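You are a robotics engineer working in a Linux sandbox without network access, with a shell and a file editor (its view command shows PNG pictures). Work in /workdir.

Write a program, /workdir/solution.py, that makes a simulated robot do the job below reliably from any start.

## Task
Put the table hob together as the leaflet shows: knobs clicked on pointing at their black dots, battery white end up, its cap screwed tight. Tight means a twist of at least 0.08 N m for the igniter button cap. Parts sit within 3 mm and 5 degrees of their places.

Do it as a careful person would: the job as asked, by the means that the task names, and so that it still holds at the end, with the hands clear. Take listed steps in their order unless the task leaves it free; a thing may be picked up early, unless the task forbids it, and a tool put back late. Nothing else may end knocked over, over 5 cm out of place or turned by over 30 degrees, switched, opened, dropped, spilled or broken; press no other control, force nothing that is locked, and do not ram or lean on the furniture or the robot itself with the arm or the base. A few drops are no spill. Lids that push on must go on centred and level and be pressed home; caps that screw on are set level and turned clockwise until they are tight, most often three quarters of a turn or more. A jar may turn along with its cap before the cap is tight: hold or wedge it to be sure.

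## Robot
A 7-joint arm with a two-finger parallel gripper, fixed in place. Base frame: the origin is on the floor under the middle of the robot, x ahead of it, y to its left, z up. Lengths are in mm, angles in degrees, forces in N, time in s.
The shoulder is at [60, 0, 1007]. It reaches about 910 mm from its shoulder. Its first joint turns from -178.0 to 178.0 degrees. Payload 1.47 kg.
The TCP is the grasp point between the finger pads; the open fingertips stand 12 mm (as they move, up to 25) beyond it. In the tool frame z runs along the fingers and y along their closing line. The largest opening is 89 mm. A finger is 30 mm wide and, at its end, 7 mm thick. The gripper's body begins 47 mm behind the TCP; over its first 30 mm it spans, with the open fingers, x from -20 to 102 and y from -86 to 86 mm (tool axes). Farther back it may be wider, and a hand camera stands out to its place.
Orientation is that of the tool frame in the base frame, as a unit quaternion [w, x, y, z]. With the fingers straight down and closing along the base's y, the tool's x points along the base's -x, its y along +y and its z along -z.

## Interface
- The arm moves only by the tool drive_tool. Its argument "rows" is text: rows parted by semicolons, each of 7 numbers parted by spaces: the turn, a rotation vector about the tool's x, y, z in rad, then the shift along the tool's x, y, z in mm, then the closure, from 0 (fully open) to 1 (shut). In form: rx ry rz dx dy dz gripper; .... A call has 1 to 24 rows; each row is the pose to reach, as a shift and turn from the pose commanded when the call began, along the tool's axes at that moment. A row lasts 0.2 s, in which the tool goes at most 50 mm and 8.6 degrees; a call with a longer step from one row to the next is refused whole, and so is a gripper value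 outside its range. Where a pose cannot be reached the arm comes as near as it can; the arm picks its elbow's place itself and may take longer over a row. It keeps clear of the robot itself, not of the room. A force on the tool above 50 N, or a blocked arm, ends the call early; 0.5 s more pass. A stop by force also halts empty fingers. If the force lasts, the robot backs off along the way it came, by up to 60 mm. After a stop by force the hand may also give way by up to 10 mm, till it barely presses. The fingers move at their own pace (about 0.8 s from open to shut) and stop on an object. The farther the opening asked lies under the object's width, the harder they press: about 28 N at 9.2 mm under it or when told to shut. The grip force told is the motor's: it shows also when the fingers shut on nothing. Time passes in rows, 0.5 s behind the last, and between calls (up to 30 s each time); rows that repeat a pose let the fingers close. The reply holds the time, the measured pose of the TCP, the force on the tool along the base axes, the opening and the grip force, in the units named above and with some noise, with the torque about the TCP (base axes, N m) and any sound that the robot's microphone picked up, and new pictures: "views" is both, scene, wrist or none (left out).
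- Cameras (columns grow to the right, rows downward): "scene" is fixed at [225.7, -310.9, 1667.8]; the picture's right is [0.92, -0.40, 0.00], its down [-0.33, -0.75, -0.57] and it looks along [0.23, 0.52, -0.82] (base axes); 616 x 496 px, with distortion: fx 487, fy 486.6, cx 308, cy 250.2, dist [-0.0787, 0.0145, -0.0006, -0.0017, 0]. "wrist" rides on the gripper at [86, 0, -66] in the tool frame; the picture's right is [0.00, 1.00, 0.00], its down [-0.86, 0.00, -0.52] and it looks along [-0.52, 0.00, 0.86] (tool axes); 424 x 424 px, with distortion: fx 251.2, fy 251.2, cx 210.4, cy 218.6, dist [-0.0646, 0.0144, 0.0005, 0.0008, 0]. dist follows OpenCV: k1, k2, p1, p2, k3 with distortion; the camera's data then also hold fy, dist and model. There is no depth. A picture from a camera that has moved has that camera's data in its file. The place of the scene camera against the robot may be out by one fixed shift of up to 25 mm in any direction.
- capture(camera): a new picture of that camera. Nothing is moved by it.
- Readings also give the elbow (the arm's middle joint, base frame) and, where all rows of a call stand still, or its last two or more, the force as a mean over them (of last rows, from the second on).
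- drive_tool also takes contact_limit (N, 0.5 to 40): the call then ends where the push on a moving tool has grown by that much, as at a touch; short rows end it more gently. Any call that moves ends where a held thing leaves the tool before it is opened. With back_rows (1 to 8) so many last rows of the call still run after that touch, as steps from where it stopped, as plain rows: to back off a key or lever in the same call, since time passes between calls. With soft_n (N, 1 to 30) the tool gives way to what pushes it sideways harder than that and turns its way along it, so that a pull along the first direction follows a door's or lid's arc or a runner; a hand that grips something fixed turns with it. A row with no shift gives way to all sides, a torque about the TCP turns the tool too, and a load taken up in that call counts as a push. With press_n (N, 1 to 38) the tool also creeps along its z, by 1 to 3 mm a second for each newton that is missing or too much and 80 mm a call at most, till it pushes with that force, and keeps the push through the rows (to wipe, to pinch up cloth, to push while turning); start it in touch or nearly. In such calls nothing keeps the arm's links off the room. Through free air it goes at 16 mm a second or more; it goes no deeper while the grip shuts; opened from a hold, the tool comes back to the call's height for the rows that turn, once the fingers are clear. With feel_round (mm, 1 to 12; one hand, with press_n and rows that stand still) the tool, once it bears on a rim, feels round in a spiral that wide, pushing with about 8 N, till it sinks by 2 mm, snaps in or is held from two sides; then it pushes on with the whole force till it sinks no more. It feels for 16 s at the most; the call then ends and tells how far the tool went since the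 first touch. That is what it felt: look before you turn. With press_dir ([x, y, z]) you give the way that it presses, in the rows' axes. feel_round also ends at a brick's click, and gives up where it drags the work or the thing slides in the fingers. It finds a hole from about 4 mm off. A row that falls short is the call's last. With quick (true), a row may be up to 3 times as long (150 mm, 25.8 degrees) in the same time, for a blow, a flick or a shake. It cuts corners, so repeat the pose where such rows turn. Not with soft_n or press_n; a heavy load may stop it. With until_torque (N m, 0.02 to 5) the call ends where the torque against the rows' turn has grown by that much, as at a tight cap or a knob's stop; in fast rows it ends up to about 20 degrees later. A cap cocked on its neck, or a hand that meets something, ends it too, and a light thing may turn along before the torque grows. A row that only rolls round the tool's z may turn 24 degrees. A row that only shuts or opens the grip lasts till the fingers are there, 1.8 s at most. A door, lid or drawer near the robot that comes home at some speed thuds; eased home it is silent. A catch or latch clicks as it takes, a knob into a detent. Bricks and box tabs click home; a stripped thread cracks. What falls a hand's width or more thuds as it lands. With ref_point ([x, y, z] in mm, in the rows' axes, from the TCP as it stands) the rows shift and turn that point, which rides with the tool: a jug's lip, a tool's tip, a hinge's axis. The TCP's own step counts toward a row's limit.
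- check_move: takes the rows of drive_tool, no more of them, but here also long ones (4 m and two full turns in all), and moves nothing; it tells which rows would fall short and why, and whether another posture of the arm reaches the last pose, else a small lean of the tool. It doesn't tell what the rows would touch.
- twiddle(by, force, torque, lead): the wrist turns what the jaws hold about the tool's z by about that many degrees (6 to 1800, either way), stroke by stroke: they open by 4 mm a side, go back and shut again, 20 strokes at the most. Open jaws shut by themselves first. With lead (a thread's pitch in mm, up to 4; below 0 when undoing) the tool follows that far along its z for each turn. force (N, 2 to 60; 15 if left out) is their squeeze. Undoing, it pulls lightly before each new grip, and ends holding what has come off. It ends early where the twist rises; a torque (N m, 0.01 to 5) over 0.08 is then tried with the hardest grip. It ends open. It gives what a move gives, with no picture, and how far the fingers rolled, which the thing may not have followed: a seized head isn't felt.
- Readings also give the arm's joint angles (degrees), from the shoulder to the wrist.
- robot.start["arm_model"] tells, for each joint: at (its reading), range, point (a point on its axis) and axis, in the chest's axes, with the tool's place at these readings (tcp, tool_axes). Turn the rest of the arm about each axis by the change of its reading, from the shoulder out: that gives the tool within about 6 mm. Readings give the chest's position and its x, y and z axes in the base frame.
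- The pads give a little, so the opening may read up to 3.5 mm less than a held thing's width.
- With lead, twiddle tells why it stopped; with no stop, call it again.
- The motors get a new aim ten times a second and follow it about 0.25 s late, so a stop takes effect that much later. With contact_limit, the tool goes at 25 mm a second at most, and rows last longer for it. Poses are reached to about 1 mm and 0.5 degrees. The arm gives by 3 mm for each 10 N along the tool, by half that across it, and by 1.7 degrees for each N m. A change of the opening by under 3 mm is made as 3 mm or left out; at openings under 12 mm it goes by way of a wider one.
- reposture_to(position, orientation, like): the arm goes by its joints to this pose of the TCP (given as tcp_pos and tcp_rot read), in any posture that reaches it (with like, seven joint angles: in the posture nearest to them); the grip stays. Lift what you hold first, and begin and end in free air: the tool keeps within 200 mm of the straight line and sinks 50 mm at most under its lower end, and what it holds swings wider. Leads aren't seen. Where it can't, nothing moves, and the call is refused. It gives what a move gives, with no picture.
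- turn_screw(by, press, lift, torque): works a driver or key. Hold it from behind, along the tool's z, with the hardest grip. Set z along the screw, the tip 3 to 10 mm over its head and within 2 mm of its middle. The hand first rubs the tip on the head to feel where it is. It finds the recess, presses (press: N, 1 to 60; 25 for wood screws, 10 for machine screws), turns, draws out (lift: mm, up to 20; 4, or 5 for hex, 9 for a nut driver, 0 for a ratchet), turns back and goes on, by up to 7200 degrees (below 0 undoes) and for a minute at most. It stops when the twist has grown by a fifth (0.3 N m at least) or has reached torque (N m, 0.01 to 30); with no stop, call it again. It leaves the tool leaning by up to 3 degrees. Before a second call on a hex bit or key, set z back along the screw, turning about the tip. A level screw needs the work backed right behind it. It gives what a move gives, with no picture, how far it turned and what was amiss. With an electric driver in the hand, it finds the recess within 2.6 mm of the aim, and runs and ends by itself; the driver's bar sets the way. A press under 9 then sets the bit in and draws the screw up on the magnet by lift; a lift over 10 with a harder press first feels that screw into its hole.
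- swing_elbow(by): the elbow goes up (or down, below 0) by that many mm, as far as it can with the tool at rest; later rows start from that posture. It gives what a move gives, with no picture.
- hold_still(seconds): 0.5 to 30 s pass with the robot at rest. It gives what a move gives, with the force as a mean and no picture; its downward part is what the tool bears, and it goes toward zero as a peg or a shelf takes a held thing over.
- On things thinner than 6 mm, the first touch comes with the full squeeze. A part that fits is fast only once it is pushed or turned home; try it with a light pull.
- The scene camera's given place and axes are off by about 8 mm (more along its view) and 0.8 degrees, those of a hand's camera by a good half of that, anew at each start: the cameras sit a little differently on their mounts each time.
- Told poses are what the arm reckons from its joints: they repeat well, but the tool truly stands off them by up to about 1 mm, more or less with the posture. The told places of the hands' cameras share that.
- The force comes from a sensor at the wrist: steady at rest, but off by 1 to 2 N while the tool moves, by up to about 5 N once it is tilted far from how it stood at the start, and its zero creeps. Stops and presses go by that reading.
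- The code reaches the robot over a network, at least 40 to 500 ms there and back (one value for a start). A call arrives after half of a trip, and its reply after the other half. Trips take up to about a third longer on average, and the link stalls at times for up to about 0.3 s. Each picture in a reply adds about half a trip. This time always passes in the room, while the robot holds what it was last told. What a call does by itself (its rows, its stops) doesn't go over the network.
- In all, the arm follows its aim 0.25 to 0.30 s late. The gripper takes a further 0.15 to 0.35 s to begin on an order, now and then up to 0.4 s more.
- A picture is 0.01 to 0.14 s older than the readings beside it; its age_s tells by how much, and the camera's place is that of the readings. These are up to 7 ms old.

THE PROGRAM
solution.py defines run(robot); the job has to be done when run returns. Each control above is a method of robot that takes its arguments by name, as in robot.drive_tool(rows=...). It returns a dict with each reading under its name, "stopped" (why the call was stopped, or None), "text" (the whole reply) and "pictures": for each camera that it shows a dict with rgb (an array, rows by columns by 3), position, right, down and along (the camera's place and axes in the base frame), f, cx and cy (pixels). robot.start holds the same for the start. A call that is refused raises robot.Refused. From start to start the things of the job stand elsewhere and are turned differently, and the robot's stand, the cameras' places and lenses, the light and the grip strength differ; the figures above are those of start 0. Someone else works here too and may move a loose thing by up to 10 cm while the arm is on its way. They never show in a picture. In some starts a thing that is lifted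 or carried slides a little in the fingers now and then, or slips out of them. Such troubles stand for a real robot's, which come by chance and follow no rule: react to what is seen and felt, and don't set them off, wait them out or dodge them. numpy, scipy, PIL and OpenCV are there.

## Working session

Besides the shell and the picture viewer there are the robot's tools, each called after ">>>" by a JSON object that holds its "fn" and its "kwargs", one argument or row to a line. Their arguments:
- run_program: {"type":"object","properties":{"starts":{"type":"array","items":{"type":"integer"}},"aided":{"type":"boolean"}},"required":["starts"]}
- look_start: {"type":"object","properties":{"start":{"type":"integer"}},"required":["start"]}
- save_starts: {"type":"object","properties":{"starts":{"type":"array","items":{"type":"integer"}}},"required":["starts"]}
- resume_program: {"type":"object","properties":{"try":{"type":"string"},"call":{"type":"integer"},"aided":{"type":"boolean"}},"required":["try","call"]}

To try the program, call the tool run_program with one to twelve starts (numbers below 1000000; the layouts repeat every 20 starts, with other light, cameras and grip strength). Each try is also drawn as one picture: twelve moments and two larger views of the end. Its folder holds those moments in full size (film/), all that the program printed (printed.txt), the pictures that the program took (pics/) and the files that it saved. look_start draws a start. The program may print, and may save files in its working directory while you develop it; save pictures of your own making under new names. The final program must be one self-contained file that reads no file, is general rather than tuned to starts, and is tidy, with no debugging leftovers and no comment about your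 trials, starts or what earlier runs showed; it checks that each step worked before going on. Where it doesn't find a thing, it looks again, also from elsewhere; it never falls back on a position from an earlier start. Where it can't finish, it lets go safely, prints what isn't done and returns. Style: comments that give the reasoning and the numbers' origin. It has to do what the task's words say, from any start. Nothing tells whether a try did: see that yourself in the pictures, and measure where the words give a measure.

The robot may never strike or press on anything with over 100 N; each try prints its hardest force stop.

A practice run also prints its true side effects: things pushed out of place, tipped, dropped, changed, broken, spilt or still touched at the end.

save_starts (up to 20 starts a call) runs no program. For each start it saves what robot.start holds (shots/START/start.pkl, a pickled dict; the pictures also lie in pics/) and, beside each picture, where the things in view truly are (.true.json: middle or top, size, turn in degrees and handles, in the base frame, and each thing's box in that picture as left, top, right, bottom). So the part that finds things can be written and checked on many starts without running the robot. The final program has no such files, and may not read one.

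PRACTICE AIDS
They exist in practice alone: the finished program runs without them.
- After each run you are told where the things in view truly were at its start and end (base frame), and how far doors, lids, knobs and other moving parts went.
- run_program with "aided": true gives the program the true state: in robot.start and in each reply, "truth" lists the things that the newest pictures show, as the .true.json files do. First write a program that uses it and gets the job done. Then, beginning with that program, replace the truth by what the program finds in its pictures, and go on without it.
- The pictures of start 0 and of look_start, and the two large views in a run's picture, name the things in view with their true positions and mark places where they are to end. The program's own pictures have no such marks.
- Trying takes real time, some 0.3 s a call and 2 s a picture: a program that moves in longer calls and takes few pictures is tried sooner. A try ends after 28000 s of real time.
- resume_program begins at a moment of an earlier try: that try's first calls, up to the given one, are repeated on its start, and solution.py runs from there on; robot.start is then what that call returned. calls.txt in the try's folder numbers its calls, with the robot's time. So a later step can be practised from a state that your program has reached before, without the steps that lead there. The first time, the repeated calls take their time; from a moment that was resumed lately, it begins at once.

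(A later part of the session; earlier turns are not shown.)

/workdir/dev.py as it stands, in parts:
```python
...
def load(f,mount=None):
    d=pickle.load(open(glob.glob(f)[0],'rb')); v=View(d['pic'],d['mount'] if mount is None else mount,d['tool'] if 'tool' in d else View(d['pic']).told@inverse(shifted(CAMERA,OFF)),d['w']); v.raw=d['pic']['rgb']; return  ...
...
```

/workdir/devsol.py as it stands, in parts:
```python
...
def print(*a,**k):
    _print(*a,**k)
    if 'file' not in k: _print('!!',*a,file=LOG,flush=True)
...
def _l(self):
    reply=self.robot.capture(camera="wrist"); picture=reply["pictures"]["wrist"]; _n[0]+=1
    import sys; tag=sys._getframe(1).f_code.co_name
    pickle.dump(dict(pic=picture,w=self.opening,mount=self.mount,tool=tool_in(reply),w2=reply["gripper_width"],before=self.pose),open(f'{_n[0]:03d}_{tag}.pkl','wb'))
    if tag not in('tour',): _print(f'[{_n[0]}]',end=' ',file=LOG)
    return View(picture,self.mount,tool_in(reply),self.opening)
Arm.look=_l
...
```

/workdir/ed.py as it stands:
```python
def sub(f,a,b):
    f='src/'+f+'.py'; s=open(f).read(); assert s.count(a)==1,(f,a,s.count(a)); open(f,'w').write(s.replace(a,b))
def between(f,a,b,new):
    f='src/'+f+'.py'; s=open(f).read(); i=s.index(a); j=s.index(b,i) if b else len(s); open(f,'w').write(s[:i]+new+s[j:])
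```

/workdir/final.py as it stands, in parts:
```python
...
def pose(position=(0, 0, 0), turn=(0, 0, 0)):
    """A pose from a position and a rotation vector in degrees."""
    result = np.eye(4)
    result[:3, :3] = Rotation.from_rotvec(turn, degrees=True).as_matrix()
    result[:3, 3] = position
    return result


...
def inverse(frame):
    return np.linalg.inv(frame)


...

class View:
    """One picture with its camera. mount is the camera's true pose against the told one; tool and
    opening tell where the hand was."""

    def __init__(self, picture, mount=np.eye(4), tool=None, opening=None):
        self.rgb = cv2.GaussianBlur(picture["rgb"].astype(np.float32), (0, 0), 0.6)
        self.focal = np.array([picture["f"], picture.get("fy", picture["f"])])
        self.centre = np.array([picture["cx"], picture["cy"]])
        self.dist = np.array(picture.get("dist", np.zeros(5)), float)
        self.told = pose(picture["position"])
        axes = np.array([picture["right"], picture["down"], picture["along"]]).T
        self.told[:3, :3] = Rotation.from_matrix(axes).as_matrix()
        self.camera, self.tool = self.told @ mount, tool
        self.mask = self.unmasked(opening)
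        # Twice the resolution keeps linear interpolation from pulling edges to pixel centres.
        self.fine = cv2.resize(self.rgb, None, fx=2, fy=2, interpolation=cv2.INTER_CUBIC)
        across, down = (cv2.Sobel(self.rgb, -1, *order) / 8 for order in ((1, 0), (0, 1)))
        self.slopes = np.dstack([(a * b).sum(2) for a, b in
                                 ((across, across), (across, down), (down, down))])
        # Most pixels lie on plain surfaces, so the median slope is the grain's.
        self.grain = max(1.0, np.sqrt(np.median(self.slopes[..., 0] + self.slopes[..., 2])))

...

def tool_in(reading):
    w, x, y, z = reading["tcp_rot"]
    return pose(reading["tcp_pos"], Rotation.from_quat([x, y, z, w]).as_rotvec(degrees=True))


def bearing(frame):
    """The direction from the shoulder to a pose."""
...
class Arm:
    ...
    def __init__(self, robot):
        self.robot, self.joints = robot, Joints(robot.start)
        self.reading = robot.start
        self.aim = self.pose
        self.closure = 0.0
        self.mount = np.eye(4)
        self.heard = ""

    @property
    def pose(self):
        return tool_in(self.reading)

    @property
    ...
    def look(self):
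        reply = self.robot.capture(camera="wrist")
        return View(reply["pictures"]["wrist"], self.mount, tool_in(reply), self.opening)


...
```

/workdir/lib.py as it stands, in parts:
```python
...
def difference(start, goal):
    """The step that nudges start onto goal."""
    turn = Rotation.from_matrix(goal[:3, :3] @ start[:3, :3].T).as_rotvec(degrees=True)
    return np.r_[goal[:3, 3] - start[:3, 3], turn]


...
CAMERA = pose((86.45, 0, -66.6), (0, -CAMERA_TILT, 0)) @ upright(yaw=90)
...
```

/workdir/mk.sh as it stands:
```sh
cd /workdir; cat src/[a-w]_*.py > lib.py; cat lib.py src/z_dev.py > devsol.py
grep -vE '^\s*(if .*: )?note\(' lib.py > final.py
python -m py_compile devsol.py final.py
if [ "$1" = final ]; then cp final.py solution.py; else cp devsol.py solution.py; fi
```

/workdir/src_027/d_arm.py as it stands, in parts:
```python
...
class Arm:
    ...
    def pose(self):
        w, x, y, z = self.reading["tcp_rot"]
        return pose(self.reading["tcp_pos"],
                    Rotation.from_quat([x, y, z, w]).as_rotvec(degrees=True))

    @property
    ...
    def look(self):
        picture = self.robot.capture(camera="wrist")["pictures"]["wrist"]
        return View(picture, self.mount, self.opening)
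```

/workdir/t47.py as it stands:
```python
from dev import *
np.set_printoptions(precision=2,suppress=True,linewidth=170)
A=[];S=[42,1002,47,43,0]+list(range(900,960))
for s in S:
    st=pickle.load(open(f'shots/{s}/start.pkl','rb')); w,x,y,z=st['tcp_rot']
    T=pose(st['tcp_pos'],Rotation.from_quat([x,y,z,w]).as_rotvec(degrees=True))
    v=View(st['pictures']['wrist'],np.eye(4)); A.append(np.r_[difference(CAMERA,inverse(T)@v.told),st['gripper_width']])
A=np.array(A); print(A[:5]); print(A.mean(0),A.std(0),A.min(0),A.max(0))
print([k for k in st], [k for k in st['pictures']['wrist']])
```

>>> {"fn": "run_program", "kwargs": {
  "starts": [42,47,60,61,63,64,65,68,70,76,77,79]
}}

```text
start 42: the program crashed; ended at 8 s after 4 calls; force stops 0; side effects: none; picture: runs/032_start42/film.png
truly, at the start (base frame, mm): drip dish middle [449.0, 422.0, 747.0], turned 93.0 degrees; large burner head middle [470.0, 293.0, 753.0], turned -109.0 degrees; large burner cap middle [457.0, 118.0, 747.0], turned 176.0 degrees; pan support middle [631.0, 374.0, 767.0], turned -90.0 degrees; drip dish middle [558.0, -162.0, 747.0], turned 179.0 degrees; small burner head middle [390.0, -225.0, 753.0], turned 90.0 degrees; small burner cap middle [431.0, 43.0, 747.0], turned -174.0 degrees; pan support middle [800.0, -259.0, 767.0], turned -63.0 degrees; battery middle [439.0, 220.0, 765.0], turned -101.0 degrees; hob knob middle [381.0, 222.0, 752.0], turned -3.0 degrees; hob knob middle [505.0, -20.0, 752.0], turned -88.0 degrees; igniter button cap middle [457.0, -120.0, 756.0], turned 14.0 degrees; light switch rocker middle [100.0, 485.0, 1143.0], turned to -7.0 degrees (shut -7.0, open 7.0)
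truly, at the end (base frame, mm): drip dish middle [449.0, 422.0, 747.0], turned 93.0 degrees; large burner head middle [470.0, 293.0, 753.0], turned -109.0 degrees; large burner cap middle [457.0, 118.0, 747.0], turned 176.0 degrees; pan support middle [631.0, 374.0, 767.0], turned -90.0 degrees; drip dish middle [558.0, -162.0, 747.0], turned 179.0 degrees; small burner head middle [390.0, -225.0, 753.0], turned 90.0 degrees; small burner cap middle [431.0, 43.0, 747.0], turned -174.0 degrees; pan support middle [800.0, -259.0, 767.0], turned -63.0 degrees; battery middle [439.0, 220.0, 765.0], turned -101.0 degrees; hob knob middle [381.0, 222.0, 752.0], turned -3.0 degrees; hob knob middle [505.0, -20.0, 752.0], turned -88.0 degrees; igniter button cap middle [457.0, -120.0, 756.0], turned 14.0 degrees; table hob middle [655.0, 100.0, 784.0], turned -90.0 degrees; leaflet middle [905.0, 87.0, 873.0], turned -83.0 degrees
truly, parts that move: light switch rocker turns from -7 (shut) to 7 (open) degrees: -7 at the start, -7 to -7 on the way, -7 at the end
Traceback (most recent call last):
  File "solution.py", line 2042, in run
    try: _run(p)
         ~~~~^^^
  File "solution.py", line 1997, in run
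    job.assemble()
    ~~~~~~~~~~~~^^
  File "solution.py", line 1983, in assemble
    self.bench.survey()
    ~~~~~~~~~~~~~~~~~^^
  File "solution.py", line 1486, in survey
    views = [self.find_hob()]
             ~~~~~~~~~~~~~^^
  File "solution.py", line 1466, in find_hob
    view = arm.look()
  File "solution.py", line 2014, in _l
    pickle.dump(dict(pic=picture,w=self.opening,mount=self.mount,tool=tool_in(reply),w2=reply["gripper_width"],before=self.pose),open(f'{_n[0]:03d}_{tag}.pkl','wb'))
                                                                      ~~~~~~~^^^^^^^
  File "solution.py", line 630, in tool_in
    w, x, y, z = reading["tcp_rot"]
                 ~~~~~~~^^^^^^^^^^^
KeyError: 'tcp_rot'

start 47: the program crashed; ended at 8 s after 4 calls; force stops 0; side effects: none; picture: runs/032_start47/film.png
truly, at the start (base frame, mm): drip dish middle [455.0, 422.0, 747.0], turned 173.0 degrees; large burner head middle [325.0, 270.0, 753.0], turned -56.0 degrees; large burner cap middle [378.0, 172.0, 747.0], turned 178.0 degrees; pan support middle [681.0, 451.0, 767.0], turned -151.0 degrees; drip dish middle [426.0, -126.0, 747.0], turned -91.0 degrees; small burner head middle [393.0, -8.0, 753.0], turned 96.0 degrees; small burner cap middle [363.0, 73.0, 747.0], turned 34.0 degrees; pan support middle [612.0, -132.0, 767.0], turned -99.0 degrees; battery middle [289.0, 117.0, 765.0], turned -75.0 degrees; hob knob middle [342.0, 481.0, 752.0], turned 162.0 degrees; hob knob middle [306.0, -67.0, 752.0], turned 26.0 degrees; igniter button cap middle [288.0, 17.0, 756.0], turned 146.0 degrees; light switch rocker middle [0.0, 536.0, 1143.0], turned to -7.0 degrees (shut -7.0, open 7.0); table hob middle [555.0, 150.0, 784.0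], turned -90.0 degrees
truly, at the end (base frame, mm): drip dish middle [455.0, 422.0, 747.0], turned 173.0 degrees; large burner head middle [325.0, 270.0, 753.0], turned -56.0 degrees; large burner cap middle [378.0, 172.0, 747.0], turned 178.0 degrees; pan support middle [681.0, 451.0, 767.0], turned -151.0 degrees; drip dish middle [426.0, -126.0, 747.0], turned -91.0 degrees; small burner head middle [393.0, -8.0, 753.0], turned 96.0 degrees; small burner cap middle [363.0, 73.0, 747.0], turned 34.0 degrees; pan support middle [612.0, -132.0, 767.0], turned -99.0 degrees; battery middle [289.0, 117.0, 765.0], turned -75.0 degrees; hob knob middle [342.0, 481.0, 752.0], turned 162.0 degrees; hob knob middle [306.0, -67.0, 752.0], turned 26.0 degrees; igniter button cap middle [288.0, 17.0, 756.0], turned 146.0 degrees; table hob middle [555.0, 150.0, 784.0], turned -90.0 degrees; leaflet middle [831.0, 71.0, 873.0], turned -90.0 degrees
truly, parts that move: light switch rocker turns from -7 (shut) to 7 (open) degrees: -7 at the start, -7 to -7 on the way, -7 at the end
Traceback (most recent call last):
  File "solution.py", line 2042, in run
    try: _run(p)
         ~~~~^^^
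  File "solution.py", line 1997, in run
    job.assemble()
    ~~~~~~~~~~~~^^
  File "solution.py", line 1983, in assemble
    self.bench.survey()
    ~~~~~~~~~~~~~~~~~^^
  File "solution.py", line 1486, in survey
    views = [self.find_hob()]
             ~~~~~~~~~~~~~^^
  File "solution.py", line 1466, in find_hob
    view = arm.look()
  File "solution.py", line 2014, in _l
    pickle.dump(dict(pic=picture,w=self.opening,mount=self.mount,tool=tool_in(reply),w2=reply["gripper_width"],before=self.pose),open(f'{_n[0]:03d}_{tag}.pkl','wb'))
                                                                      ~~~~~~~^^^^^^^
  File "solution.py", line 630, in tool_in
    w, x, y, z = reading["tcp_rot"]
                 ~~~~~~~^^^^^^^^^^^
KeyError: 'tcp_rot'

start 60: the program crashed; ended at 9 s after 4 calls; force stops 0; side effects: none; picture: runs/032_start60/film.png
truly, at the start (base frame, mm): drip dish middle [425.0, 530.0, 747.0], turned 80.0 degrees; large burner head middle [419.0, 379.0, 753.0], turned -121.0 degrees; large burner cap middle [433.0, 239.0, 747.0], turned -177.0 degrees; pan support middle [620.0, 514.0, 767.0], turned 121.0 degrees; drip dish middle [455.0, -71.0, 747.0], turned -173.0 degrees; small burner head middle [439.0, 57.0, 753.0], turned 10.0 degrees; small burner cap middle [434.0, 137.0, 747.0], turned -143.0 degrees; pan support middle [657.0, -91.0, 767.0], turned -172.0 degrees; battery middle [375.0, 241.0, 765.0], turned -175.0 degrees; hob knob middle [327.0, 312.0, 752.0], turned 118.0 degrees; hob knob middle [336.0, -87.0, 752.0], turned 171.0 degrees; igniter button cap middle [367.0, 79.0, 756.0], turned -72.0 degrees
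truly, at the end (base frame, mm): drip dish middle [425.0, 530.0, 747.0], turned 80.0 degrees; large burner head middle [419.0, 379.0, 753.0], turned -121.0 degrees; large burner cap middle [433.0, 239.0, 747.0], turned -177.0 degrees; pan support middle [620.0, 514.0, 767.0], turned 121.0 degrees; drip dish middle [455.0, -71.0, 747.0], turned -173.0 degrees; small burner head middle [439.0, 57.0, 753.0], turned 10.0 degrees; small burner cap middle [434.0, 137.0, 747.0], turned -143.0 degrees; pan support middle [657.0, -91.0, 767.0], turned -172.0 degrees; battery middle [375.0, 241.0, 765.0], turned -175.0 degrees; hob knob middle [327.0, 312.0, 752.0], turned 118.0 degrees; hob knob middle [336.0, -87.0, 752.0], turned 171.0 degrees; igniter button cap middle [367.0, 79.0, 756.0], turned -72.0 degrees; table hob middle [605.0, 200.0, 784.0], turned -90.0 degrees; leaflet middle [862.0, 214.0, 873.0], turned -88.0 degrees
Traceback (most recent call last):
  File "solution.py", line 2042, in run
    try: _run(p)
         ~~~~^^^
  File "solution.py", line 1997, in run
    job.assemble()
    ~~~~~~~~~~~~^^
  File "solution.py", line 1983, in assemble
    self.bench.survey()
    ~~~~~~~~~~~~~~~~~^^
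  File "solution.py", line 1486, in survey
    views = [self.find_hob()]
             ~~~~~~~~~~~~~^^
  File "solution.py", line 1466, in find_hob
    view = arm.look()
  File "solution.py", line 2014, in _l
    pickle.dump(dict(pic=picture,w=self.opening,mount=self.mount,tool=tool_in(reply),w2=reply["gripper_width"],before=self.pose),open(f'{_n[0]:03d}_{tag}.pkl','wb'))
                                                                      ~~~~~~~^^^^^^^
  File "solution.py", line 630, in tool_in
    w, x, y, z = reading["tcp_rot"]
                 ~~~~~~~^^^^^^^^^^^
KeyError: 'tcp_rot'

start 61: the program crashed; ended at 9 s after 4 calls; force stops 0; side effects: none; picture: runs/032_start61/film.png
truly, at the start (base frame, mm): drip dish middle [396.0, 330.0, 747.0], turned -176.0 degrees; large burner head middle [370.0, 186.0, 753.0], turned -117.0 degrees; large burner cap middle [390.0, 77.0, 747.0], turned 176.0 degrees; pan support middle [572.0, 336.0, 767.0], turned -99.0 degrees; drip dish middle [418.0, -243.0, 747.0], turned -177.0 degrees; small burner head middle [375.0, -87.0, 753.0], turned -57.0 degrees; small burner cap middle [363.0, 1.0, 747.0], turned 172.0 degrees; pan support middle [575.0, -215.0, 767.0], turned -91.0 degrees; battery middle [329.0, 54.0, 765.0], turned 179.0 degrees; hob knob middle [295.0, 100.0, 752.0], turned 170.0 degrees; hob knob middle [299.0, -227.0, 752.0], turned 22.0 degrees; igniter button cap middle [290.0, -121.0, 756.0], turned -92.0 degrees
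truly, at the end (base frame, mm): drip dish middle [396.0, 330.0, 747.0], turned -176.0 degrees; large burner head middle [370.0, 186.0, 753.0], turned -117.0 degrees; large burner cap middle [390.0, 77.0, 747.0], turned 176.0 degrees; pan support middle [572.0, 336.0, 767.0], turned -99.0 degrees; drip dish middle [418.0, -243.0, 747.0], turned -177.0 degrees; small burner head middle [375.0, -87.0, 753.0], turned -57.0 degrees; small burner cap middle [363.0, 1.0, 747.0], turned 172.0 degrees; pan support middle [575.0, -215.0, 767.0], turned -91.0 degrees; battery middle [329.0, 54.0, 765.0], turned 179.0 degrees; hob knob middle [295.0, 100.0, 752.0], turned 170.0 degrees; hob knob middle [299.0, -227.0, 752.0], turned 22.0 degrees; igniter button cap middle [290.0, -121.0, 756.0], turned -92.0 degrees; table hob middle [555.0, 50.0, 784.0], turned -90.0 degrees; leaflet middle [789.0, 76.0, 873.0], turned -91.0 degrees
Traceback (most recent call last):
  File "solution.py", line 2042, in run
    try: _run(p)
         ~~~~^^^
  File "solution.py", line 1997, in run
    job.assemble()
    ~~~~~~~~~~~~^^
  File "solution.py", line 1983, in assemble
    self.bench.survey()
    ~~~~~~~~~~~~~~~~~^^
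  File "solution.py", line 1486, in survey
    views = [self.find_hob()]
             ~~~~~~~~~~~~~^^
  File "solution.py", line 1466, in find_hob
    view = arm.look()
  File "solution.py", line 2014, in _l
    pickle.dump(dict(pic=picture,w=self.opening,mount=self.mount,tool=tool_in(reply),w2=reply["gripper_width"],before=self.pose),open(f'{_n[0]:03d}_{tag}.pkl','wb'))
                                                                      ~~~~~~~^^^^^^^
  File "solution.py", line 630, in tool_in
    w, x, y, z = reading["tcp_rot"]
                 ~~~~~~~^^^^^^^^^^^
KeyError: 'tcp_rot'

start 63: the program crashed; ended at 8 s after 4 calls; force stops 0; side effects: none; picture: runs/032_start63/film.png
truly, at the start (base frame, mm): drip dish middle [462.0, 422.0, 747.0], turned -178.0 degrees; large burner head middle [291.0, 212.0, 753.0], turned 92.0 degrees; large burner cap middle [386.0, 265.0, 747.0], turned 16.0 degrees; pan support middle [617.0, 413.0, 767.0], turned -91.0 degrees; drip dish middle [395.0, -134.0, 747.0], turned -172.0 degrees; small burner head middle [389.0, 95.0, 753.0], turned 83.0 degrees; small burner cap middle [388.0, 7.0, 747.0], turned -177.0 degrees; pan support middle [610.0, -118.0, 767.0], turned 88.0 degrees; battery middle [268.0, 146.0, 765.0], turned 36.0 degrees; hob knob middle [331.0, 353.0, 752.0], turned -83.0 degrees; hob knob middle [323.0, -18.0, 752.0], turned 56.0 degrees; igniter button cap middle [323.0, 71.0, 756.0], turned 170.0 degrees; table hob middle [555.0, 150.0, 784.0], turned -90.0 degrees
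truly, at the end (base frame, mm): drip dish middle [462.0, 422.0, 747.0], turned -178.0 degrees; large burner head middle [291.0, 212.0, 753.0], turned 92.0 degrees; large burner cap middle [386.0, 265.0, 747.0], turned 16.0 degrees; pan support middle [617.0, 413.0, 767.0], turned -91.0 degrees; drip dish middle [395.0, -134.0, 747.0], turned -172.0 degrees; small burner head middle [389.0, 95.0, 753.0], turned 83.0 degrees; small burner cap middle [388.0, 7.0, 747.0], turned -177.0 degrees; pan support middle [610.0, -118.0, 767.0], turned 88.0 degrees; battery middle [268.0, 146.0, 765.0], turned 36.0 degrees; hob knob middle [331.0, 353.0, 752.0], turned -83.0 degrees; hob knob middle [323.0, -18.0, 752.0], turned 56.0 degrees; igniter button cap middle [323.0, 71.0, 756.0], turned 170.0 degrees; table hob middle [555.0, 150.0, 784.0], turned -90.0 degrees; leaflet middle [829.0, 211.0, 873.0], turned -90.0 degrees
Traceback (most recent call last):
  File "solution.py", line 2042, in run
    try: _run(p)
         ~~~~^^^
  File "solution.py", line 1997, in run
    job.assemble()
    ~~~~~~~~~~~~^^
  File "solution.py", line 1983, in assemble
    self.bench.survey()
    ~~~~~~~~~~~~~~~~~^^
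  File "solution.py", line 1486, in survey
    views = [self.find_hob()]
             ~~~~~~~~~~~~~^^
  File "solution.py", line 1466, in find_hob
    view = arm.look()
  File "solution.py", line 2014, in _l
    pickle.dump(dict(pic=picture,w=self.opening,mount=self.mount,tool=tool_in(reply),w2=reply["gripper_width"],before=self.pose),open(f'{_n[0]:03d}_{tag}.pkl','wb'))
                                                                      ~~~~~~~^^^^^^^
  File "solution.py", line 630, in tool_in
    w, x, y, z = reading["tcp_rot"]
                 ~~~~~~~^^^^^^^^^^^
KeyError: 'tcp_rot'

start 64: the program crashed; ended at 8 s after 4 calls; force stops 0; side effects: none; picture: runs/032_start64/film.png
truly, at the start (base frame, mm): drip dish middle [402.0, 304.0, 747.0], turned 178.0 degrees; large burner head middle [374.0, 143.0, 753.0], turned -124.0 degrees; large burner cap middle [355.0, 35.0, 747.0], turned 119.0 degrees; pan support middle [587.0, 287.0, 767.0], turned -100.0 degrees; drip dish middle [426.0, -275.0, 747.0], turned -176.0 degrees; small burner head middle [384.0, -139.0, 753.0], turned -72.0 degrees; small burner cap middle [349.0, -44.0, 747.0], turned 170.0 degrees; pan support middle [600.0, -275.0, 767.0], turned 170.0 degrees; battery middle [289.0, 6.0, 765.0], turned 90.0 degrees; hob knob middle [294.0, 297.0, 752.0], turned 5.0 degrees; hob knob middle [288.0, -221.0, 752.0], turned -108.0 degrees; igniter button cap middle [305.0, -127.0, 756.0], turned -57.0 degrees; table hob middle [555.0, 0.0, 784.0], turned -90.0 degrees
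truly, at the end (base frame, mm): drip dish middle [402.0, 304.0, 747.0], turned 178.0 degrees; large burner head middle [374.0, 143.0, 753.0], turned -124.0 degrees; large burner cap middle [355.0, 35.0, 747.0], turned 119.0 degrees; pan support middle [587.0, 287.0, 767.0], turned -100.0 degrees; drip dish middle [426.0, -275.0, 747.0], turned -176.0 degrees; small burner head middle [384.0, -139.0, 753.0], turned -72.0 degrees; small burner cap middle [349.0, -44.0, 747.0], turned 170.0 degrees; pan support middle [600.0, -275.0, 767.0], turned 170.0 degrees; battery middle [289.0, 6.0, 765.0], turned 90.0 degrees; hob knob middle [294.0, 297.0, 752.0], turned 5.0 degrees; hob knob middle [288.0, -221.0, 752.0], turned -108.0 degrees; igniter button cap middle [305.0, -127.0, 756.0], turned -57.0 degrees; table hob middle [555.0, 0.0, 784.0], turned -90.0 degrees; leaflet middle [817.0, -10.0, 873.0], turned -88.0 degrees
Traceback (most recent call last):
  File "solution.py", line 2042, in run
    try: _run(p)
         ~~~~^^^
  File "solution.py", line 1997, in run
    job.assemble()
    ~~~~~~~~~~~~^^
  File "solution.py", line 1983, in assemble
    self.bench.survey()
    ~~~~~~~~~~~~~~~~~^^
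  File "solution.py", line 1486, in survey
    views = [self.find_hob()]
             ~~~~~~~~~~~~~^^
  File "solution.py", line 1466, in find_hob
    view = arm.look()
  File "solution.py", line 2014, in _l
    pickle.dump(dict(pic=picture,w=self.opening,mount=self.mount,tool=tool_in(reply),w2=reply["gripper_width"],before=self.pose),open(f'{_n[0]:03d}_{tag}.pkl','wb'))
                                                                      ~~~~~~~^^^^^^^
  File "solution.py", line 630, in tool_in
    w, x, y, z = reading["tcp_rot"]
                 ~~~~~~~^^^^^^^^^^^
KeyError: 'tcp_rot'

start 65: the program crashed; ended at 8 s after 4 calls; force stops 0; side effects: none; picture: runs/032_start65/film.png
truly, at the start (base frame, mm): drip dish middle [405.0, 425.0, 747.0], turned 180.0 degrees; large burner head middle [317.0, 301.0, 753.0], turned 90.0 degrees; large burner cap middle [361.0, 200.0, 747.0], turned 164.0 degrees; pan support middle [583.0, 453.0, 767.0], turned -43.0 degrees; drip dish middle [361.0, -135.0, 747.0], turned -172.0 degrees; small burner head middle [386.0, 0.0, 753.0], turned -67.0 degrees; small burner cap middle [369.0, 113.0, 747.0], turned -25.0 degrees; pan support middle [572.0, -154.0, 767.0], turned -178.0 degrees; battery middle [312.0, 135.0, 765.0], turned 10.0 degrees; hob knob middle [292.0, 396.0, 752.0], turned -168.0 degrees; hob knob middle [298.0, -1.0, 752.0], turned 133.0 degrees; igniter button cap middle [289.0, 63.0, 756.0], turned 162.0 degrees; table hob middle [555.0, 150.0, 784.0], turned -90.0 degrees; tap knob middle [335.0, -260.0, 755.0], turned 180.0 degrees; tap knob middle [520.0, -275.0, 755.0], turned 180.0 degrees; red index cap middle [420.0, -280.0, 748.0], turned 180.0 degrees
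truly, at the end (base frame, mm): drip dish middle [405.0, 425.0, 747.0], turned 180.0 degrees; large burner head middle [317.0, 301.0, 753.0], turned 90.0 degrees; large burner cap middle [361.0, 200.0, 747.0], turned 164.0 degrees; pan support middle [583.0, 453.0, 767.0], turned -43.0 degrees; drip dish middle [361.0, -135.0, 747.0], turned -172.0 degrees; small burner head middle [386.0, 0.0, 753.0], turned -67.0 degrees; small burner cap middle [369.0, 113.0, 747.0], turned -25.0 degrees; pan support middle [572.0, -154.0, 767.0], turned -178.0 degrees; battery middle [312.0, 135.0, 765.0], turned 10.0 degrees; hob knob middle [292.0, 396.0, 752.0], turned -168.0 degrees; hob knob middle [298.0, -1.0, 752.0], turned 133.0 degrees; igniter button cap middle [289.0, 63.0, 756.0], turned 162.0 degrees; table hob middle [555.0, 150.0, 784.0], turned -90.0 degrees; leaflet middle [827.0, 187.0, 873.0], turned -91.0 degrees
Traceback (most recent call last):
  File "solution.py", line 2042, in run
    try: _run(p)
         ~~~~^^^
  File "solution.py", line 1997, in run
    job.assemble()
    ~~~~~~~~~~~~^^
  File "solution.py", line 1983, in assemble
    self.bench.survey()
    ~~~~~~~~~~~~~~~~~^^
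  File "solution.py", line 1486, in survey
    views = [self.find_hob()]
             ~~~~~~~~~~~~~^^
  File "solution.py", line 1466, in find_hob
    view = arm.look()
  File "solution.py", line 2014, in _l
    pickle.dump(dict(pic=picture,w=self.opening,mount=self.mount,tool=tool_in(reply),w2=reply["gripper_width"],before=self.pose),open(f'{_n[0]:03d}_{tag}.pkl','wb'))
                                                                      ~~~~~~~^^^^^^^
  File "solution.py", line 630, in tool_in
    w, x, y, z = reading["tcp_rot"]
                 ~~~~~~~^^^^^^^^^^^
KeyError: 'tcp_rot'

start 68: the program crashed; ended at 8 s after 4 calls; force stops 0; side effects: none; picture: runs/032_start68/film.png
truly, at the start (base frame, mm): drip dish middle [476.0, 440.0, 747.0], turned -180.0 degrees; large burner head middle [429.0, 295.0, 753.0], turned 83.0 degrees; large burner cap middle [392.0, 200.0, 747.0], turned -154.0 degrees; pan support middle [650.0, 419.0, 767.0], turned -84.0 degrees; drip dish middle [455.0, -125.0, 747.0], turned 180.0 degrees; small burner head middle [430.0, 7.0, 753.0], turned -60.0 degrees; small burner cap middle [428.0, 107.0, 747.0], turned 173.0 degrees; pan support middle [617.0, -134.0, 767.0], turned -80.0 degrees; battery middle [357.0, 91.0, 765.0], turned -69.0 degrees; hob knob middle [367.0, 387.0, 752.0], turned -22.0 degrees; hob knob middle [359.0, -65.0, 752.0], turned -120.0 degrees; igniter button cap middle [352.0, 35.0, 756.0], turned 60.0 degrees; table hob middle [605.0, 150.0, 784.0], turned -90.0 degrees
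truly, at the end (base frame, mm): drip dish middle [476.0, 440.0, 747.0], turned -180.0 degrees; large burner head middle [429.0, 295.0, 753.0], turned 83.0 degrees; large burner cap middle [392.0, 200.0, 747.0], turned -154.0 degrees; pan support middle [650.0, 419.0, 767.0], turned -84.0 degrees; drip dish middle [455.0, -125.0, 747.0], turned 180.0 degrees; small burner head middle [430.0, 7.0, 753.0], turned -60.0 degrees; small burner cap middle [428.0, 107.0, 747.0], turned 173.0 degrees; pan support middle [617.0, -134.0, 767.0], turned -80.0 degrees; battery middle [357.0, 91.0, 765.0], turned -69.0 degrees; hob knob middle [367.0, 387.0, 752.0], turned -22.0 degrees; hob knob middle [359.0, -65.0, 752.0], turned -120.0 degrees; igniter button cap middle [352.0, 35.0, 756.0], turned 60.0 degrees; table hob middle [605.0, 150.0, 784.0], turned -90.0 degrees; leaflet middle [876.0, 108.0, 873.0], turned -91.0 degrees
Traceback (most recent call last):
  File "solution.py", line 2042, in run
    try: _run(p)
         ~~~~^^^
  File "solution.py", line 1997, in run
    job.assemble()
    ~~~~~~~~~~~~^^
  File "solution.py", line 1983, in assemble
    self.bench.survey()
    ~~~~~~~~~~~~~~~~~^^
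  File "solution.py", line 1486, in survey
    views = [self.find_hob()]
             ~~~~~~~~~~~~~^^
  File "solution.py", line 1466, in find_hob
    view = arm.look()
  File "solution.py", line 2014, in _l
    pickle.dump(dict(pic=picture,w=self.opening,mount=self.mount,tool=tool_in(reply),w2=reply["gripper_width"],before=self.pose),open(f'{_n[0]:03d}_{tag}.pkl','wb'))
                                                                      ~~~~~~~^^^^^^^
  File "solution.py", line 630, in tool_in
    w, x, y, z = reading["tcp_rot"]
                 ~~~~~~~^^^^^^^^^^^
KeyError: 'tcp_rot'

start 70: the program crashed; ended at 9 s after 4 calls; force stops 0; side effects: none; picture: runs/032_start70/film.png
truly, at the start (base frame, mm): drip dish middle [364.0, 335.0, 747.0], turned 70.0 degrees; large burner head middle [375.0, 134.0, 753.0], turned -111.0 degrees; large burner cap middle [339.0, 23.0, 747.0], turned 172.0 degrees; pan support middle [581.0, 274.0, 767.0], turned 6.0 degrees; drip dish middle [407.0, -264.0, 747.0], turned 177.0 degrees; small burner head middle [367.0, -138.0, 753.0], turned -175.0 degrees; small burner cap middle [375.0, -50.0, 747.0], turned 180.0 degrees; pan support middle [690.0, -283.0, 767.0], turned -100.0 degrees; battery middle [271.0, -26.0, 765.0], turned 44.0 degrees; hob knob middle [307.0, 201.0, 752.0], turned -54.0 degrees; hob knob middle [279.0, -195.0, 752.0], turned -11.0 degrees; igniter button cap middle [284.0, -98.0, 756.0], turned -33.0 degrees
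truly, at the end (base frame, mm): drip dish middle [364.0, 335.0, 747.0], turned 70.0 degrees; large burner head middle [375.0, 134.0, 753.0], turned -111.0 degrees; large burner cap middle [339.0, 23.0, 747.0], turned 172.0 degrees; pan support middle [581.0, 274.0, 767.0], turned 6.0 degrees; drip dish middle [407.0, -264.0, 747.0], turned 177.0 degrees; small burner head middle [367.0, -138.0, 753.0], turned -175.0 degrees; small burner cap middle [375.0, -50.0, 747.0], turned 180.0 degrees; pan support middle [690.0, -283.0, 767.0], turned -100.0 degrees; battery middle [271.0, -26.0, 765.0], turned 44.0 degrees; hob knob middle [307.0, 201.0, 752.0], turned -54.0 degrees; hob knob middle [279.0, -195.0, 752.0], turned -11.0 degrees; igniter button cap middle [284.0, -98.0, 756.0], turned -33.0 degrees; table hob middle [555.0, 0.0, 784.0], turned -90.0 degrees; leaflet middle [785.0, 29.0, 873.0], turned -90.0 degrees
Traceback (most recent call last):
  File "solution.py", line 2042, in run
    try: _run(p)
         ~~~~^^^
  File "solution.py", line 1997, in run
    job.assemble()
    ~~~~~~~~~~~~^^
  File "solution.py", line 1983, in assemble
    self.bench.survey()
    ~~~~~~~~~~~~~~~~~^^
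  File "solution.py", line 1486, in survey
    views = [self.find_hob()]
             ~~~~~~~~~~~~~^^
  File "solution.py", line 1466, in find_hob
    view = arm.look()
  File "solution.py", line 2014, in _l
    pickle.dump(dict(pic=picture,w=self.opening,mount=self.mount,tool=tool_in(reply),w2=reply["gripper_width"],before=self.pose),open(f'{_n[0]:03d}_{tag}.pkl','wb'))
                                                                      ~~~~~~~^^^^^^^
  File "solution.py", line 630, in tool_in
    w, x, y, z = reading["tcp_rot"]
                 ~~~~~~~^^^^^^^^^^^
KeyError: 'tcp_rot'

start 76: the program crashed; ended at 9 s after 4 calls; force stops 0; side effects: none; picture: runs/032_start76/film.png
truly, at the start (base frame, mm): drip dish middle [678.0, -59.0, 747.0], turned 134.0 degrees; large burner head middle [536.0, -136.0, 753.0], turned -152.0 degrees; large burner cap middle [450.0, -184.0, 747.0], turned 134.0 degrees; pan support middle [862.0, -221.0, 767.0], turned -167.0 degrees; drip dish middle [255.0, -439.0, 747.0], turned 126.0 degrees; small burner head middle [328.0, -323.0, 753.0], turned -97.0 degrees; small burner cap middle [393.0, -249.0, 747.0], turned 147.0 degrees; pan support middle [376.0, -564.0, 767.0], turned -136.0 degrees; battery middle [433.0, -117.0, 765.0], turned -121.0 degrees; hob knob middle [505.0, -71.0, 752.0], turned -100.0 degrees; hob knob middle [206.0, -321.0, 752.0], turned 146.0 degrees; igniter button cap middle [310.0, -209.0, 756.0], turned 55.0 degrees
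truly, at the end (base frame, mm): drip dish middle [678.0, -59.0, 747.0], turned 134.0 degrees; large burner head middle [536.0, -136.0, 753.0], turned -152.0 degrees; large burner cap middle [450.0, -184.0, 747.0], turned 134.0 degrees; pan support middle [862.0, -221.0, 767.0], turned -167.0 degrees; drip dish middle [255.0, -439.0, 747.0], turned 126.0 degrees; small burner head middle [328.0, -323.0, 753.0], turned -97.0 degrees; small burner cap middle [393.0, -249.0, 747.0], turned 147.0 degrees; pan support middle [376.0, -564.0, 767.0], turned -136.0 degrees; battery middle [433.0, -117.0, 765.0], turned -121.0 degrees; hob knob middle [505.0, -71.0, 752.0], turned -100.0 degrees; hob knob middle [206.0, -321.0, 752.0], turned 146.0 degrees; igniter button cap middle [310.0, -209.0, 756.0], turned 55.0 degrees; table hob middle [569.0, -357.0, 784.0], turned -135.0 degrees; leaflet middle [696.0, -584.0, 873.0], turned -141.0 degrees
Traceback (most recent call last):
  File "solution.py", line 2042, in run
    try: _run(p)
         ~~~~^^^
  File "solution.py", line 1997, in run
    job.assemble()
    ~~~~~~~~~~~~^^
  File "solution.py", line 1983, in assemble
    self.bench.survey()
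    ~~~~~~~~~~~~~~~~~^^
  File "solution.py", line 1486, in survey
    views = [self.find_hob()]
             ~~~~~~~~~~~~~^^
  File "solution.py", line 1466, in find_hob
    view = arm.look()
  File "solution.py", line 2014, in _l
    pickle.dump(dict(pic=picture,w=self.opening,mount=self.mount,tool=tool_in(reply),w2=reply["gripper_width"],before=self.pose),open(f'{_n[0]:03d}_{tag}.pkl','wb'))
                                                                      ~~~~~~~^^^^^^^
  File "solution.py", line 630, in tool_in
    w, x, y, z = reading["tcp_rot"]
                 ~~~~~~~^^^^^^^^^^^
KeyError: 'tcp_rot'

start 77: the program crashed; ended at 9 s after 4 calls; force stops 0; side effects: none; picture: runs/032_start77/film.png
truly, at the start (base frame, mm): drip dish middle [409.0, 343.0, 747.0], turned -172.0 degrees; large burner head middle [332.0, 179.0, 753.0], turned -115.0 degrees; large burner cap middle [389.0, 83.0, 747.0], turned -177.0 degrees; pan support middle [609.0, 344.0, 767.0], turned 105.0 degrees; drip dish middle [405.0, -247.0, 747.0], turned -10.0 degrees; small burner head middle [352.0, -105.0, 753.0], turned -41.0 degrees; small burner cap middle [373.0, 11.0, 747.0], turned -180.0 degrees; pan support middle [710.0, -265.0, 767.0], turned 76.0 degrees; battery middle [283.0, 77.0, 765.0], turned -83.0 degrees; hob knob middle [290.0, 319.0, 752.0], turned 37.0 degrees; hob knob middle [289.0, -249.0, 752.0], turned -100.0 degrees; igniter button cap middle [301.0, 5.0, 756.0], turned -129.0 degrees; table hob middle [555.0, 50.0, 784.0], turned -90.0 degrees
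truly, at the end (base frame, mm): drip dish middle [409.0, 343.0, 747.0], turned -172.0 degrees; large burner head middle [332.0, 179.0, 753.0], turned -115.0 degrees; large burner cap middle [389.0, 83.0, 747.0], turned -177.0 degrees; pan support middle [609.0, 344.0, 767.0], turned 105.0 degrees; drip dish middle [405.0, -247.0, 747.0], turned -10.0 degrees; small burner head middle [352.0, -105.0, 753.0], turned -41.0 degrees; small burner cap middle [373.0, 11.0, 747.0], turned -180.0 degrees; pan support middle [710.0, -265.0, 767.0], turned 76.0 degrees; battery middle [283.0, 77.0, 765.0], turned -83.0 degrees; hob knob middle [290.0, 319.0, 752.0], turned 37.0 degrees; hob knob middle [289.0, -249.0, 752.0], turned -100.0 degrees; igniter button cap middle [301.0, 5.0, 756.0], turned -129.0 degrees; table hob middle [555.0, 50.0, 784.0], turned -90.0 degrees; leaflet middle [834.0, 50.0, 873.0], turned -90.0 degrees
Traceback (most recent call last):
  File "solution.py", line 2042, in run
    try: _run(p)
         ~~~~^^^
  File "solution.py", line 1997, in run
    job.assemble()
    ~~~~~~~~~~~~^^
  File "solution.py", line 1983, in assemble
    self.bench.survey()
    ~~~~~~~~~~~~~~~~~^^
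  File "solution.py", line 1486, in survey
    views = [self.find_hob()]
             ~~~~~~~~~~~~~^^
  File "solution.py", line 1466, in find_hob
    view = arm.look()
  File "solution.py", line 2014, in _l
    pickle.dump(dict(pic=picture,w=self.opening,mount=self.mount,tool=tool_in(reply),w2=reply["gripper_width"],before=self.pose),open(f'{_n[0]:03d}_{tag}.pkl','wb'))
                                                                      ~~~~~~~^^^^^^^
  File "solution.py", line 630, in tool_in
    w, x, y, z = reading["tcp_rot"]
                 ~~~~~~~^^^^^^^^^^^
KeyError: 'tcp_rot'

start 79: the program crashed; ended at 8 s after 4 calls; force stops 0; side effects: none; picture: runs/032_start79/film.png
truly, at the start (base frame, mm): drip dish middle [522.0, 405.0, 747.0], turned 73.0 degrees; large burner head middle [521.0, 234.0, 753.0], turned -124.0 degrees; large burner cap middle [520.0, 133.0, 747.0], turned 175.0 degrees; pan support middle [748.0, 393.0, 767.0], turned 89.0 degrees; drip dish middle [553.0, -175.0, 747.0], turned 176.0 degrees; small burner head middle [534.0, -40.0, 753.0], turned -60.0 degrees; small burner cap middle [516.0, 48.0, 747.0], turned -178.0 degrees; pan support middle [762.0, -210.0, 767.0], turned 6.0 degrees; battery middle [452.0, 119.0, 765.0], turned 171.0 degrees; hob knob middle [429.0, 194.0, 752.0], turned -72.0 degrees; hob knob middle [449.0, -62.0, 752.0], turned 97.0 degrees; igniter button cap middle [455.0, 1.0, 756.0], turned -160.0 degrees; light switch rocker middle [150.0, 485.0, 1143.0], turned to -7.0 degrees (shut -7.0, open 7.0)
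truly, at the end (base frame, mm): drip dish middle [522.0, 405.0, 747.0], turned 73.0 degrees; large burner head middle [521.0, 234.0, 753.0], turned -124.0 degrees; large burner cap middle [520.0, 133.0, 747.0], turned 175.0 degrees; pan support middle [748.0, 393.0, 767.0], turned 89.0 degrees; drip dish middle [553.0, -175.0, 747.0], turned 176.0 degrees; small burner head middle [534.0, -40.0, 753.0], turned -60.0 degrees; small burner cap middle [516.0, 48.0, 747.0], turned -178.0 degrees; pan support middle [762.0, -210.0, 767.0], turned 6.0 degrees; battery middle [452.0, 119.0, 765.0], turned 171.0 degrees; hob knob middle [429.0, 194.0, 752.0], turned -72.0 degrees; hob knob middle [449.0, -62.0, 752.0], turned 97.0 degrees; igniter button cap middle [455.0, 1.0, 756.0], turned -160.0 degrees; table hob middle [705.0, 100.0, 784.0], turned -90.0 degrees; leaflet middle [959.0, 68.0, 873.0], turned -92.0 degrees
truly, parts that move: light switch rocker turns from -7 (shut) to 7 (open) degrees: -7 at the start, -7 to -7 on the way, -7 at the end
Traceback (most recent call last):
  File "solution.py", line 2042, in run
    try: _run(p)
         ~~~~^^^
  File "solution.py", line 1997, in run
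    job.assemble()
    ~~~~~~~~~~~~^^
  File "solution.py", line 1983, in assemble
    self.bench.survey()
    ~~~~~~~~~~~~~~~~~^^
  File "solution.py", line 1486, in survey
    views = [self.find_hob()]
             ~~~~~~~~~~~~~^^
  File "solution.py", line 1466, in find_hob
    view = arm.look()
  File "solution.py", line 2014, in _l
    pickle.dump(dict(pic=picture,w=self.opening,mount=self.mount,tool=tool_in(reply),w2=reply["gripper_width"],before=self.pose),open(f'{_n[0]:03d}_{tag}.pkl','wb'))
                                                                      ~~~~~~~^^^^^^^
  File "solution.py", line 630, in tool_in
    w, x, y, z = reading["tcp_rot"]
                 ~~~~~~~^^^^^^^^^^^
KeyError: 'tcp_rot'
```

```bash
cd /workdir; python - <<'E'
exec(open('ed.py').read())
sub('d_arm','''def tool_in(reading):
    w, x, y, z = reading["tcp_rot"]
    return pose(reading["tcp_pos"], Rotation.from_quat([x, y, z, w]).as_rotvec(degrees=True))


''','')
sub('d_arm','''        return tool_in(self.reading)
''','''        w, x, y, z = self.reading["tcp_rot"]
        return pose(self.reading["tcp_pos"],
                    Rotation.from_quat([x, y, z, w]).as_rotvec(degrees=True))
''')
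sub('d_arm','''        reply = self.robot.capture(camera="wrist")
        return View(reply["pictures"]["wrist"], self.mount, tool_in(reply), self.opening)
''','''        picture = self.robot.capture(camera="wrist")["pictures"]["wrist"]
        return View(picture, self.mount, told_camera(picture) @ self.camera_to_tool, self.opening)
''')
sub('d_arm','''        self.mount = np.eye(4)
''','''        self.mount = np.eye(4)
        # A picture tells only its camera's place; the first one comes with the tool's as well.
        self.camera_to_tool = inverse(told_camera(robot.start["pictures"]["wrist"])) @ self.pose
''')
sub('c_view','''        self.told = pose(picture["position"])
        axes = np.array([picture["right"], picture["down"], picture["along"]]).T
        self.told[:3, :3] = Rotation.from_matrix(axes).as_matrix()
''','''        self.told = told_camera(picture)
''')
sub('c_view','''class View:''','''def told_camera(picture):
    axes = np.transpose([picture["right"], picture["down"], picture["along"]])
    return pose(picture["position"], Rotation.from_matrix(axes).as_rotvec(degrees=True))


class View:''')
sub('z_dev','tool=tool_in(reply),w2=reply["gripper_width"],before=self.pose','tool=told_camera(picture)@self.camera_to_tool,before=self.pose')
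sub('z_dev','tool_in(reply),self.opening','told_camera(picture)@self.camera_to_tool,self.opening')
E
sh mk.sh; sed -i 's/np.r_\[difference(CAMERA,inverse(T)@v.told)/np.r_[difference(inverse(CAMERA),inverse(v.told)@T)/' t47.py; sed -i 's/^print(\[k.*//; s/A=np.array(A); print(A\[:5\]);/A=np.array(A)[2:];/' t47.py; python t47.py; python -m pyflakes final.py 2>&1 | head
```

```text
[-0.    0.01  0.02 -0.01 -0.01  0.   88.8 ] [0.23 0.2  0.16 0.05 0.06 0.07 0.06] [-0.42 -0.41 -0.41 -0.13 -0.15 -0.19 88.7 ] [ 0.47  0.49  0.45  0.1   0.13  0.23 88.9 ]
python3.13: No module named pyflakes
```

>>> {"fn": "run_program", "kwargs": {
  "starts": [42,47]
}}

```text
start 42: the program ran to its end; ended at 500 s after 280 calls; force stops 0; side effects: none; picture: runs/033_start42/film.png
truly, at the start (base frame, mm): drip dish middle [449.0, 422.0, 747.0], turned 93.0 degrees; large burner head middle [470.0, 293.0, 753.0], turned -109.0 degrees; large burner cap middle [457.0, 118.0, 747.0], turned 176.0 degrees; pan support middle [631.0, 374.0, 767.0], turned -90.0 degrees; drip dish middle [558.0, -162.0, 747.0], turned 179.0 degrees; small burner head middle [390.0, -225.0, 753.0], turned 90.0 degrees; small burner cap middle [431.0, 43.0, 747.0], turned -174.0 degrees; pan support middle [800.0, -259.0, 767.0], turned -63.0 degrees; battery middle [439.0, 220.0, 765.0], turned -101.0 degrees; hob knob middle [381.0, 222.0, 752.0], turned -3.0 degrees; hob knob middle [505.0, -20.0, 752.0], turned -88.0 degrees; igniter button cap middle [457.0, -120.0, 756.0], turned 14.0 degrees; light switch rocker middle [100.0, 485.0, 1143.0], turned to -7.0 degrees (shut -7.0, open 7.0)
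truly, at the end (base frame, mm): drip dish middle [681.0, 190.0, 809.0], turned 62.0 degrees; large burner head middle [681.0, 190.0, 820.0], turned -90.0 degrees; large burner cap middle [681.0, 189.0, 833.0], turned 161.0 degrees; pan support middle [681.0, 190.0, 829.0], turned -90.0 degrees; drip dish middle [681.0, 9.0, 809.0], turned -151.0 degrees; small burner head middle [680.0, 9.0, 820.0], turned -90.0 degrees; small burner cap middle [681.0, 9.0, 833.0], turned -174.0 degrees; pan support middle [681.0, 9.0, 829.0], turned 0.0 degrees; hob knob middle [575.0, 62.0, 816.0], turned -90.0 degrees; hob knob middle [575.0, 138.0, 816.0], turned -90.0 degrees; igniter button cap middle [575.0, -38.0, 821.0], turned 29.0 degrees; table hob middle [655.0, 100.0, 784.0], turned -90.0 degrees; leaflet middle [905.0, 87.0, 873.0], turned -83.0 degrees
truly, parts that move: light switch rocker turns from -7 (shut) to 7 (open) degrees: -7 at the start, -7 to -7 on the way, -7 at the end
The hob is together.

start 47: the program ran to its end; ended at 588 s after 329 calls; force stops 0; side effects: none; picture: runs/033_start47/film.png
truly, at the start (base frame, mm): drip dish middle [455.0, 422.0, 747.0], turned 173.0 degrees; large burner head middle [325.0, 270.0, 753.0], turned -56.0 degrees; large burner cap middle [378.0, 172.0, 747.0], turned 178.0 degrees; pan support middle [681.0, 451.0, 767.0], turned -151.0 degrees; drip dish middle [426.0, -126.0, 747.0], turned -91.0 degrees; small burner head middle [393.0, -8.0, 753.0], turned 96.0 degrees; small burner cap middle [363.0, 73.0, 747.0], turned 34.0 degrees; pan support middle [612.0, -132.0, 767.0], turned -99.0 degrees; battery middle [289.0, 117.0, 765.0], turned -75.0 degrees; hob knob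 middle [342.0, 481.0, 752.0], turned 162.0 degrees; hob knob middle [306.0, -67.0, 752.0], turned 26.0 degrees; igniter button cap middle [288.0, 17.0, 756.0], turned 146.0 degrees; light switch rocker middle [0.0, 536.0, 1143.0], turned to -7.0 degrees (shut -7.0, open 7.0); table hob middle [555.0, 150.0, 784.0], turned -90.0 degrees
truly, at the end (base frame, mm): drip dish middle [581.0, 239.0, 809.0], turned 129.0 degrees; large burner head middle [580.0, 240.0, 820.0], turned -91.0 degrees; large burner cap middle [580.0, 239.0, 833.0], turned 179.0 degrees; pan support middle [581.0, 239.0, 829.0], turned -180.0 degrees; drip dish middle [580.0, 60.0, 809.0], turned -62.0 degrees; small burner head middle [580.0, 59.0, 820.0], turned -90.0 degrees; small burner cap middle [580.0, 60.0, 833.0], turned 34.0 degrees; pan support middle [580.0, 59.0, 829.0], turned 0.0 degrees; hob knob middle [475.0, 112.0, 816.0], turned -90.0 degrees; hob knob middle [475.0, 188.0, 816.0], turned -90.0 degrees; igniter button cap middle [475.0, 12.0, 821.0], turned 145.0 degrees; table hob middle [555.0, 150.0, 784.0], turned -90.0 degrees
truly, parts that move: light switch rocker turns from -7 (shut) to 7 (open) degrees: -7 at the start, -7 to -7 on the way, -7 at the end
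The hob is together.
```

```bash
cd /workdir; python - <<'E'
from dev import *
np.set_printoptions(precision=2,suppress=True,linewidth=170)
for r in ('033_start42','033_start47'):
    A=[];T=[]
    for f in sorted(glob.glob('runs/'+r+'/*.pkl')):
        d=pickle.load(open(f,'rb')); t=told_camera(d['pic']); A.append(difference(inverse(CAMERA),inverse(t)@d['before']))
    A=np.array(A); print(r,len(A),'used',difference(inverse(CAMERA),inverse(t)@d['tool']),'\n mean',A.mean(0),'sd',A.std(0),'\n first10',A[:10].mean(0),A[:10].std(0),'max',abs(A-A.mean(0)).max(0))
print({k:v for k,v in d['pic'].items() if k!='rgb'}, d['before'][:3,3])
E
grep -h CAL runs/033*/log.txt;  python sm.py 033 | cut -c1-300
```

```text
033_start42 50 used [-0.2   4.91 -0.06  0.07  0.07 -0.  ] 
 mean [ 0.12  5.11  0.03 -0.04  0.01 -0.06] sd [0.2  0.23 0.2  0.06 0.06 0.05] 
 first10 [ 0.07  5.22  0.1  -0.03  0.02 -0.05] [0.3  0.23 0.22 0.06 0.08 0.04] max [0.57 0.57 0.45 0.16 0.14 0.1 ]
033_start47 63 used [ 0.44 -0.36  0.19 -0.03 -0.01  0.01] 
 mean [-0.12  0.04 -0.07 -0.01 -0.    0.01] sd [0.2  0.25 0.22 0.05 0.05 0.05] 
 first10 [-0.09  0.27 -0.09 -0.03 -0.01  0.02] [0.16 0.27 0.13 0.05 0.05 0.02] max [0.51 0.74 0.72 0.1  0.13 0.12]
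{'position': array([ 494.8,   69.3, 1040.5]), 'right': array([-0.34, -0.94, -0.  ]), 'down': array([-0.9 ,  0.33,  0.28]), 'along': array([-0.26,  0.1 , -0.96]), 'f': 251.2, 'cx': 210.4, 'cy': 218.6, 'fy': 251.2, 'dist': array([-0.06,  0.01,  0.  ,  0.  ,  0.  ]), 'model': 'radial', 'age_s': 0.11} [432.7  92.2 953.4]
[1] CAL 10 0.96 0.95
[1] CAL 10 0.91 0.93
033_start42 OK ['445 cpu 16'] strokes 1079 1 ['[0.28, 0.3]']
  left knob 0 288.8: set [0.4 10.3 0.1 0.3]; feel stopped in row 3: it sank and bears again, or is held from two si
  right knob 0 322.4: set [0.6 10.4 0.4 0.1]; feel stopped in row 3: it sank and bears again, or is held from two si
033_start47 OK ['498 cpu 20'] strokes 1080 1 ['[0.15, 0.14, 0.16, 0.23]']
  right drip dish 0 76.4: confirm [0.4 0.] 0.52 0
  large burner head 0 110.6: [18] look [-0.1 0.6 2.1] 0.93 60 89
  left knob 0 296.6: set [0.6 10.9 0.1 0.1]; feel stopped in row 3: it sank and bears again, or is held from two si
  right knob 1 368.3: set [0.6 10.6 0.3 0.3]; feel stopped in row 3: it sank and bears again, or is held from two si
  igniter button cap 0 471.7: [60] held [0.2 -0.1 -0.4 -0. 0. 0.] 0.56; set [0.6 1.1 0.1 0.]
```

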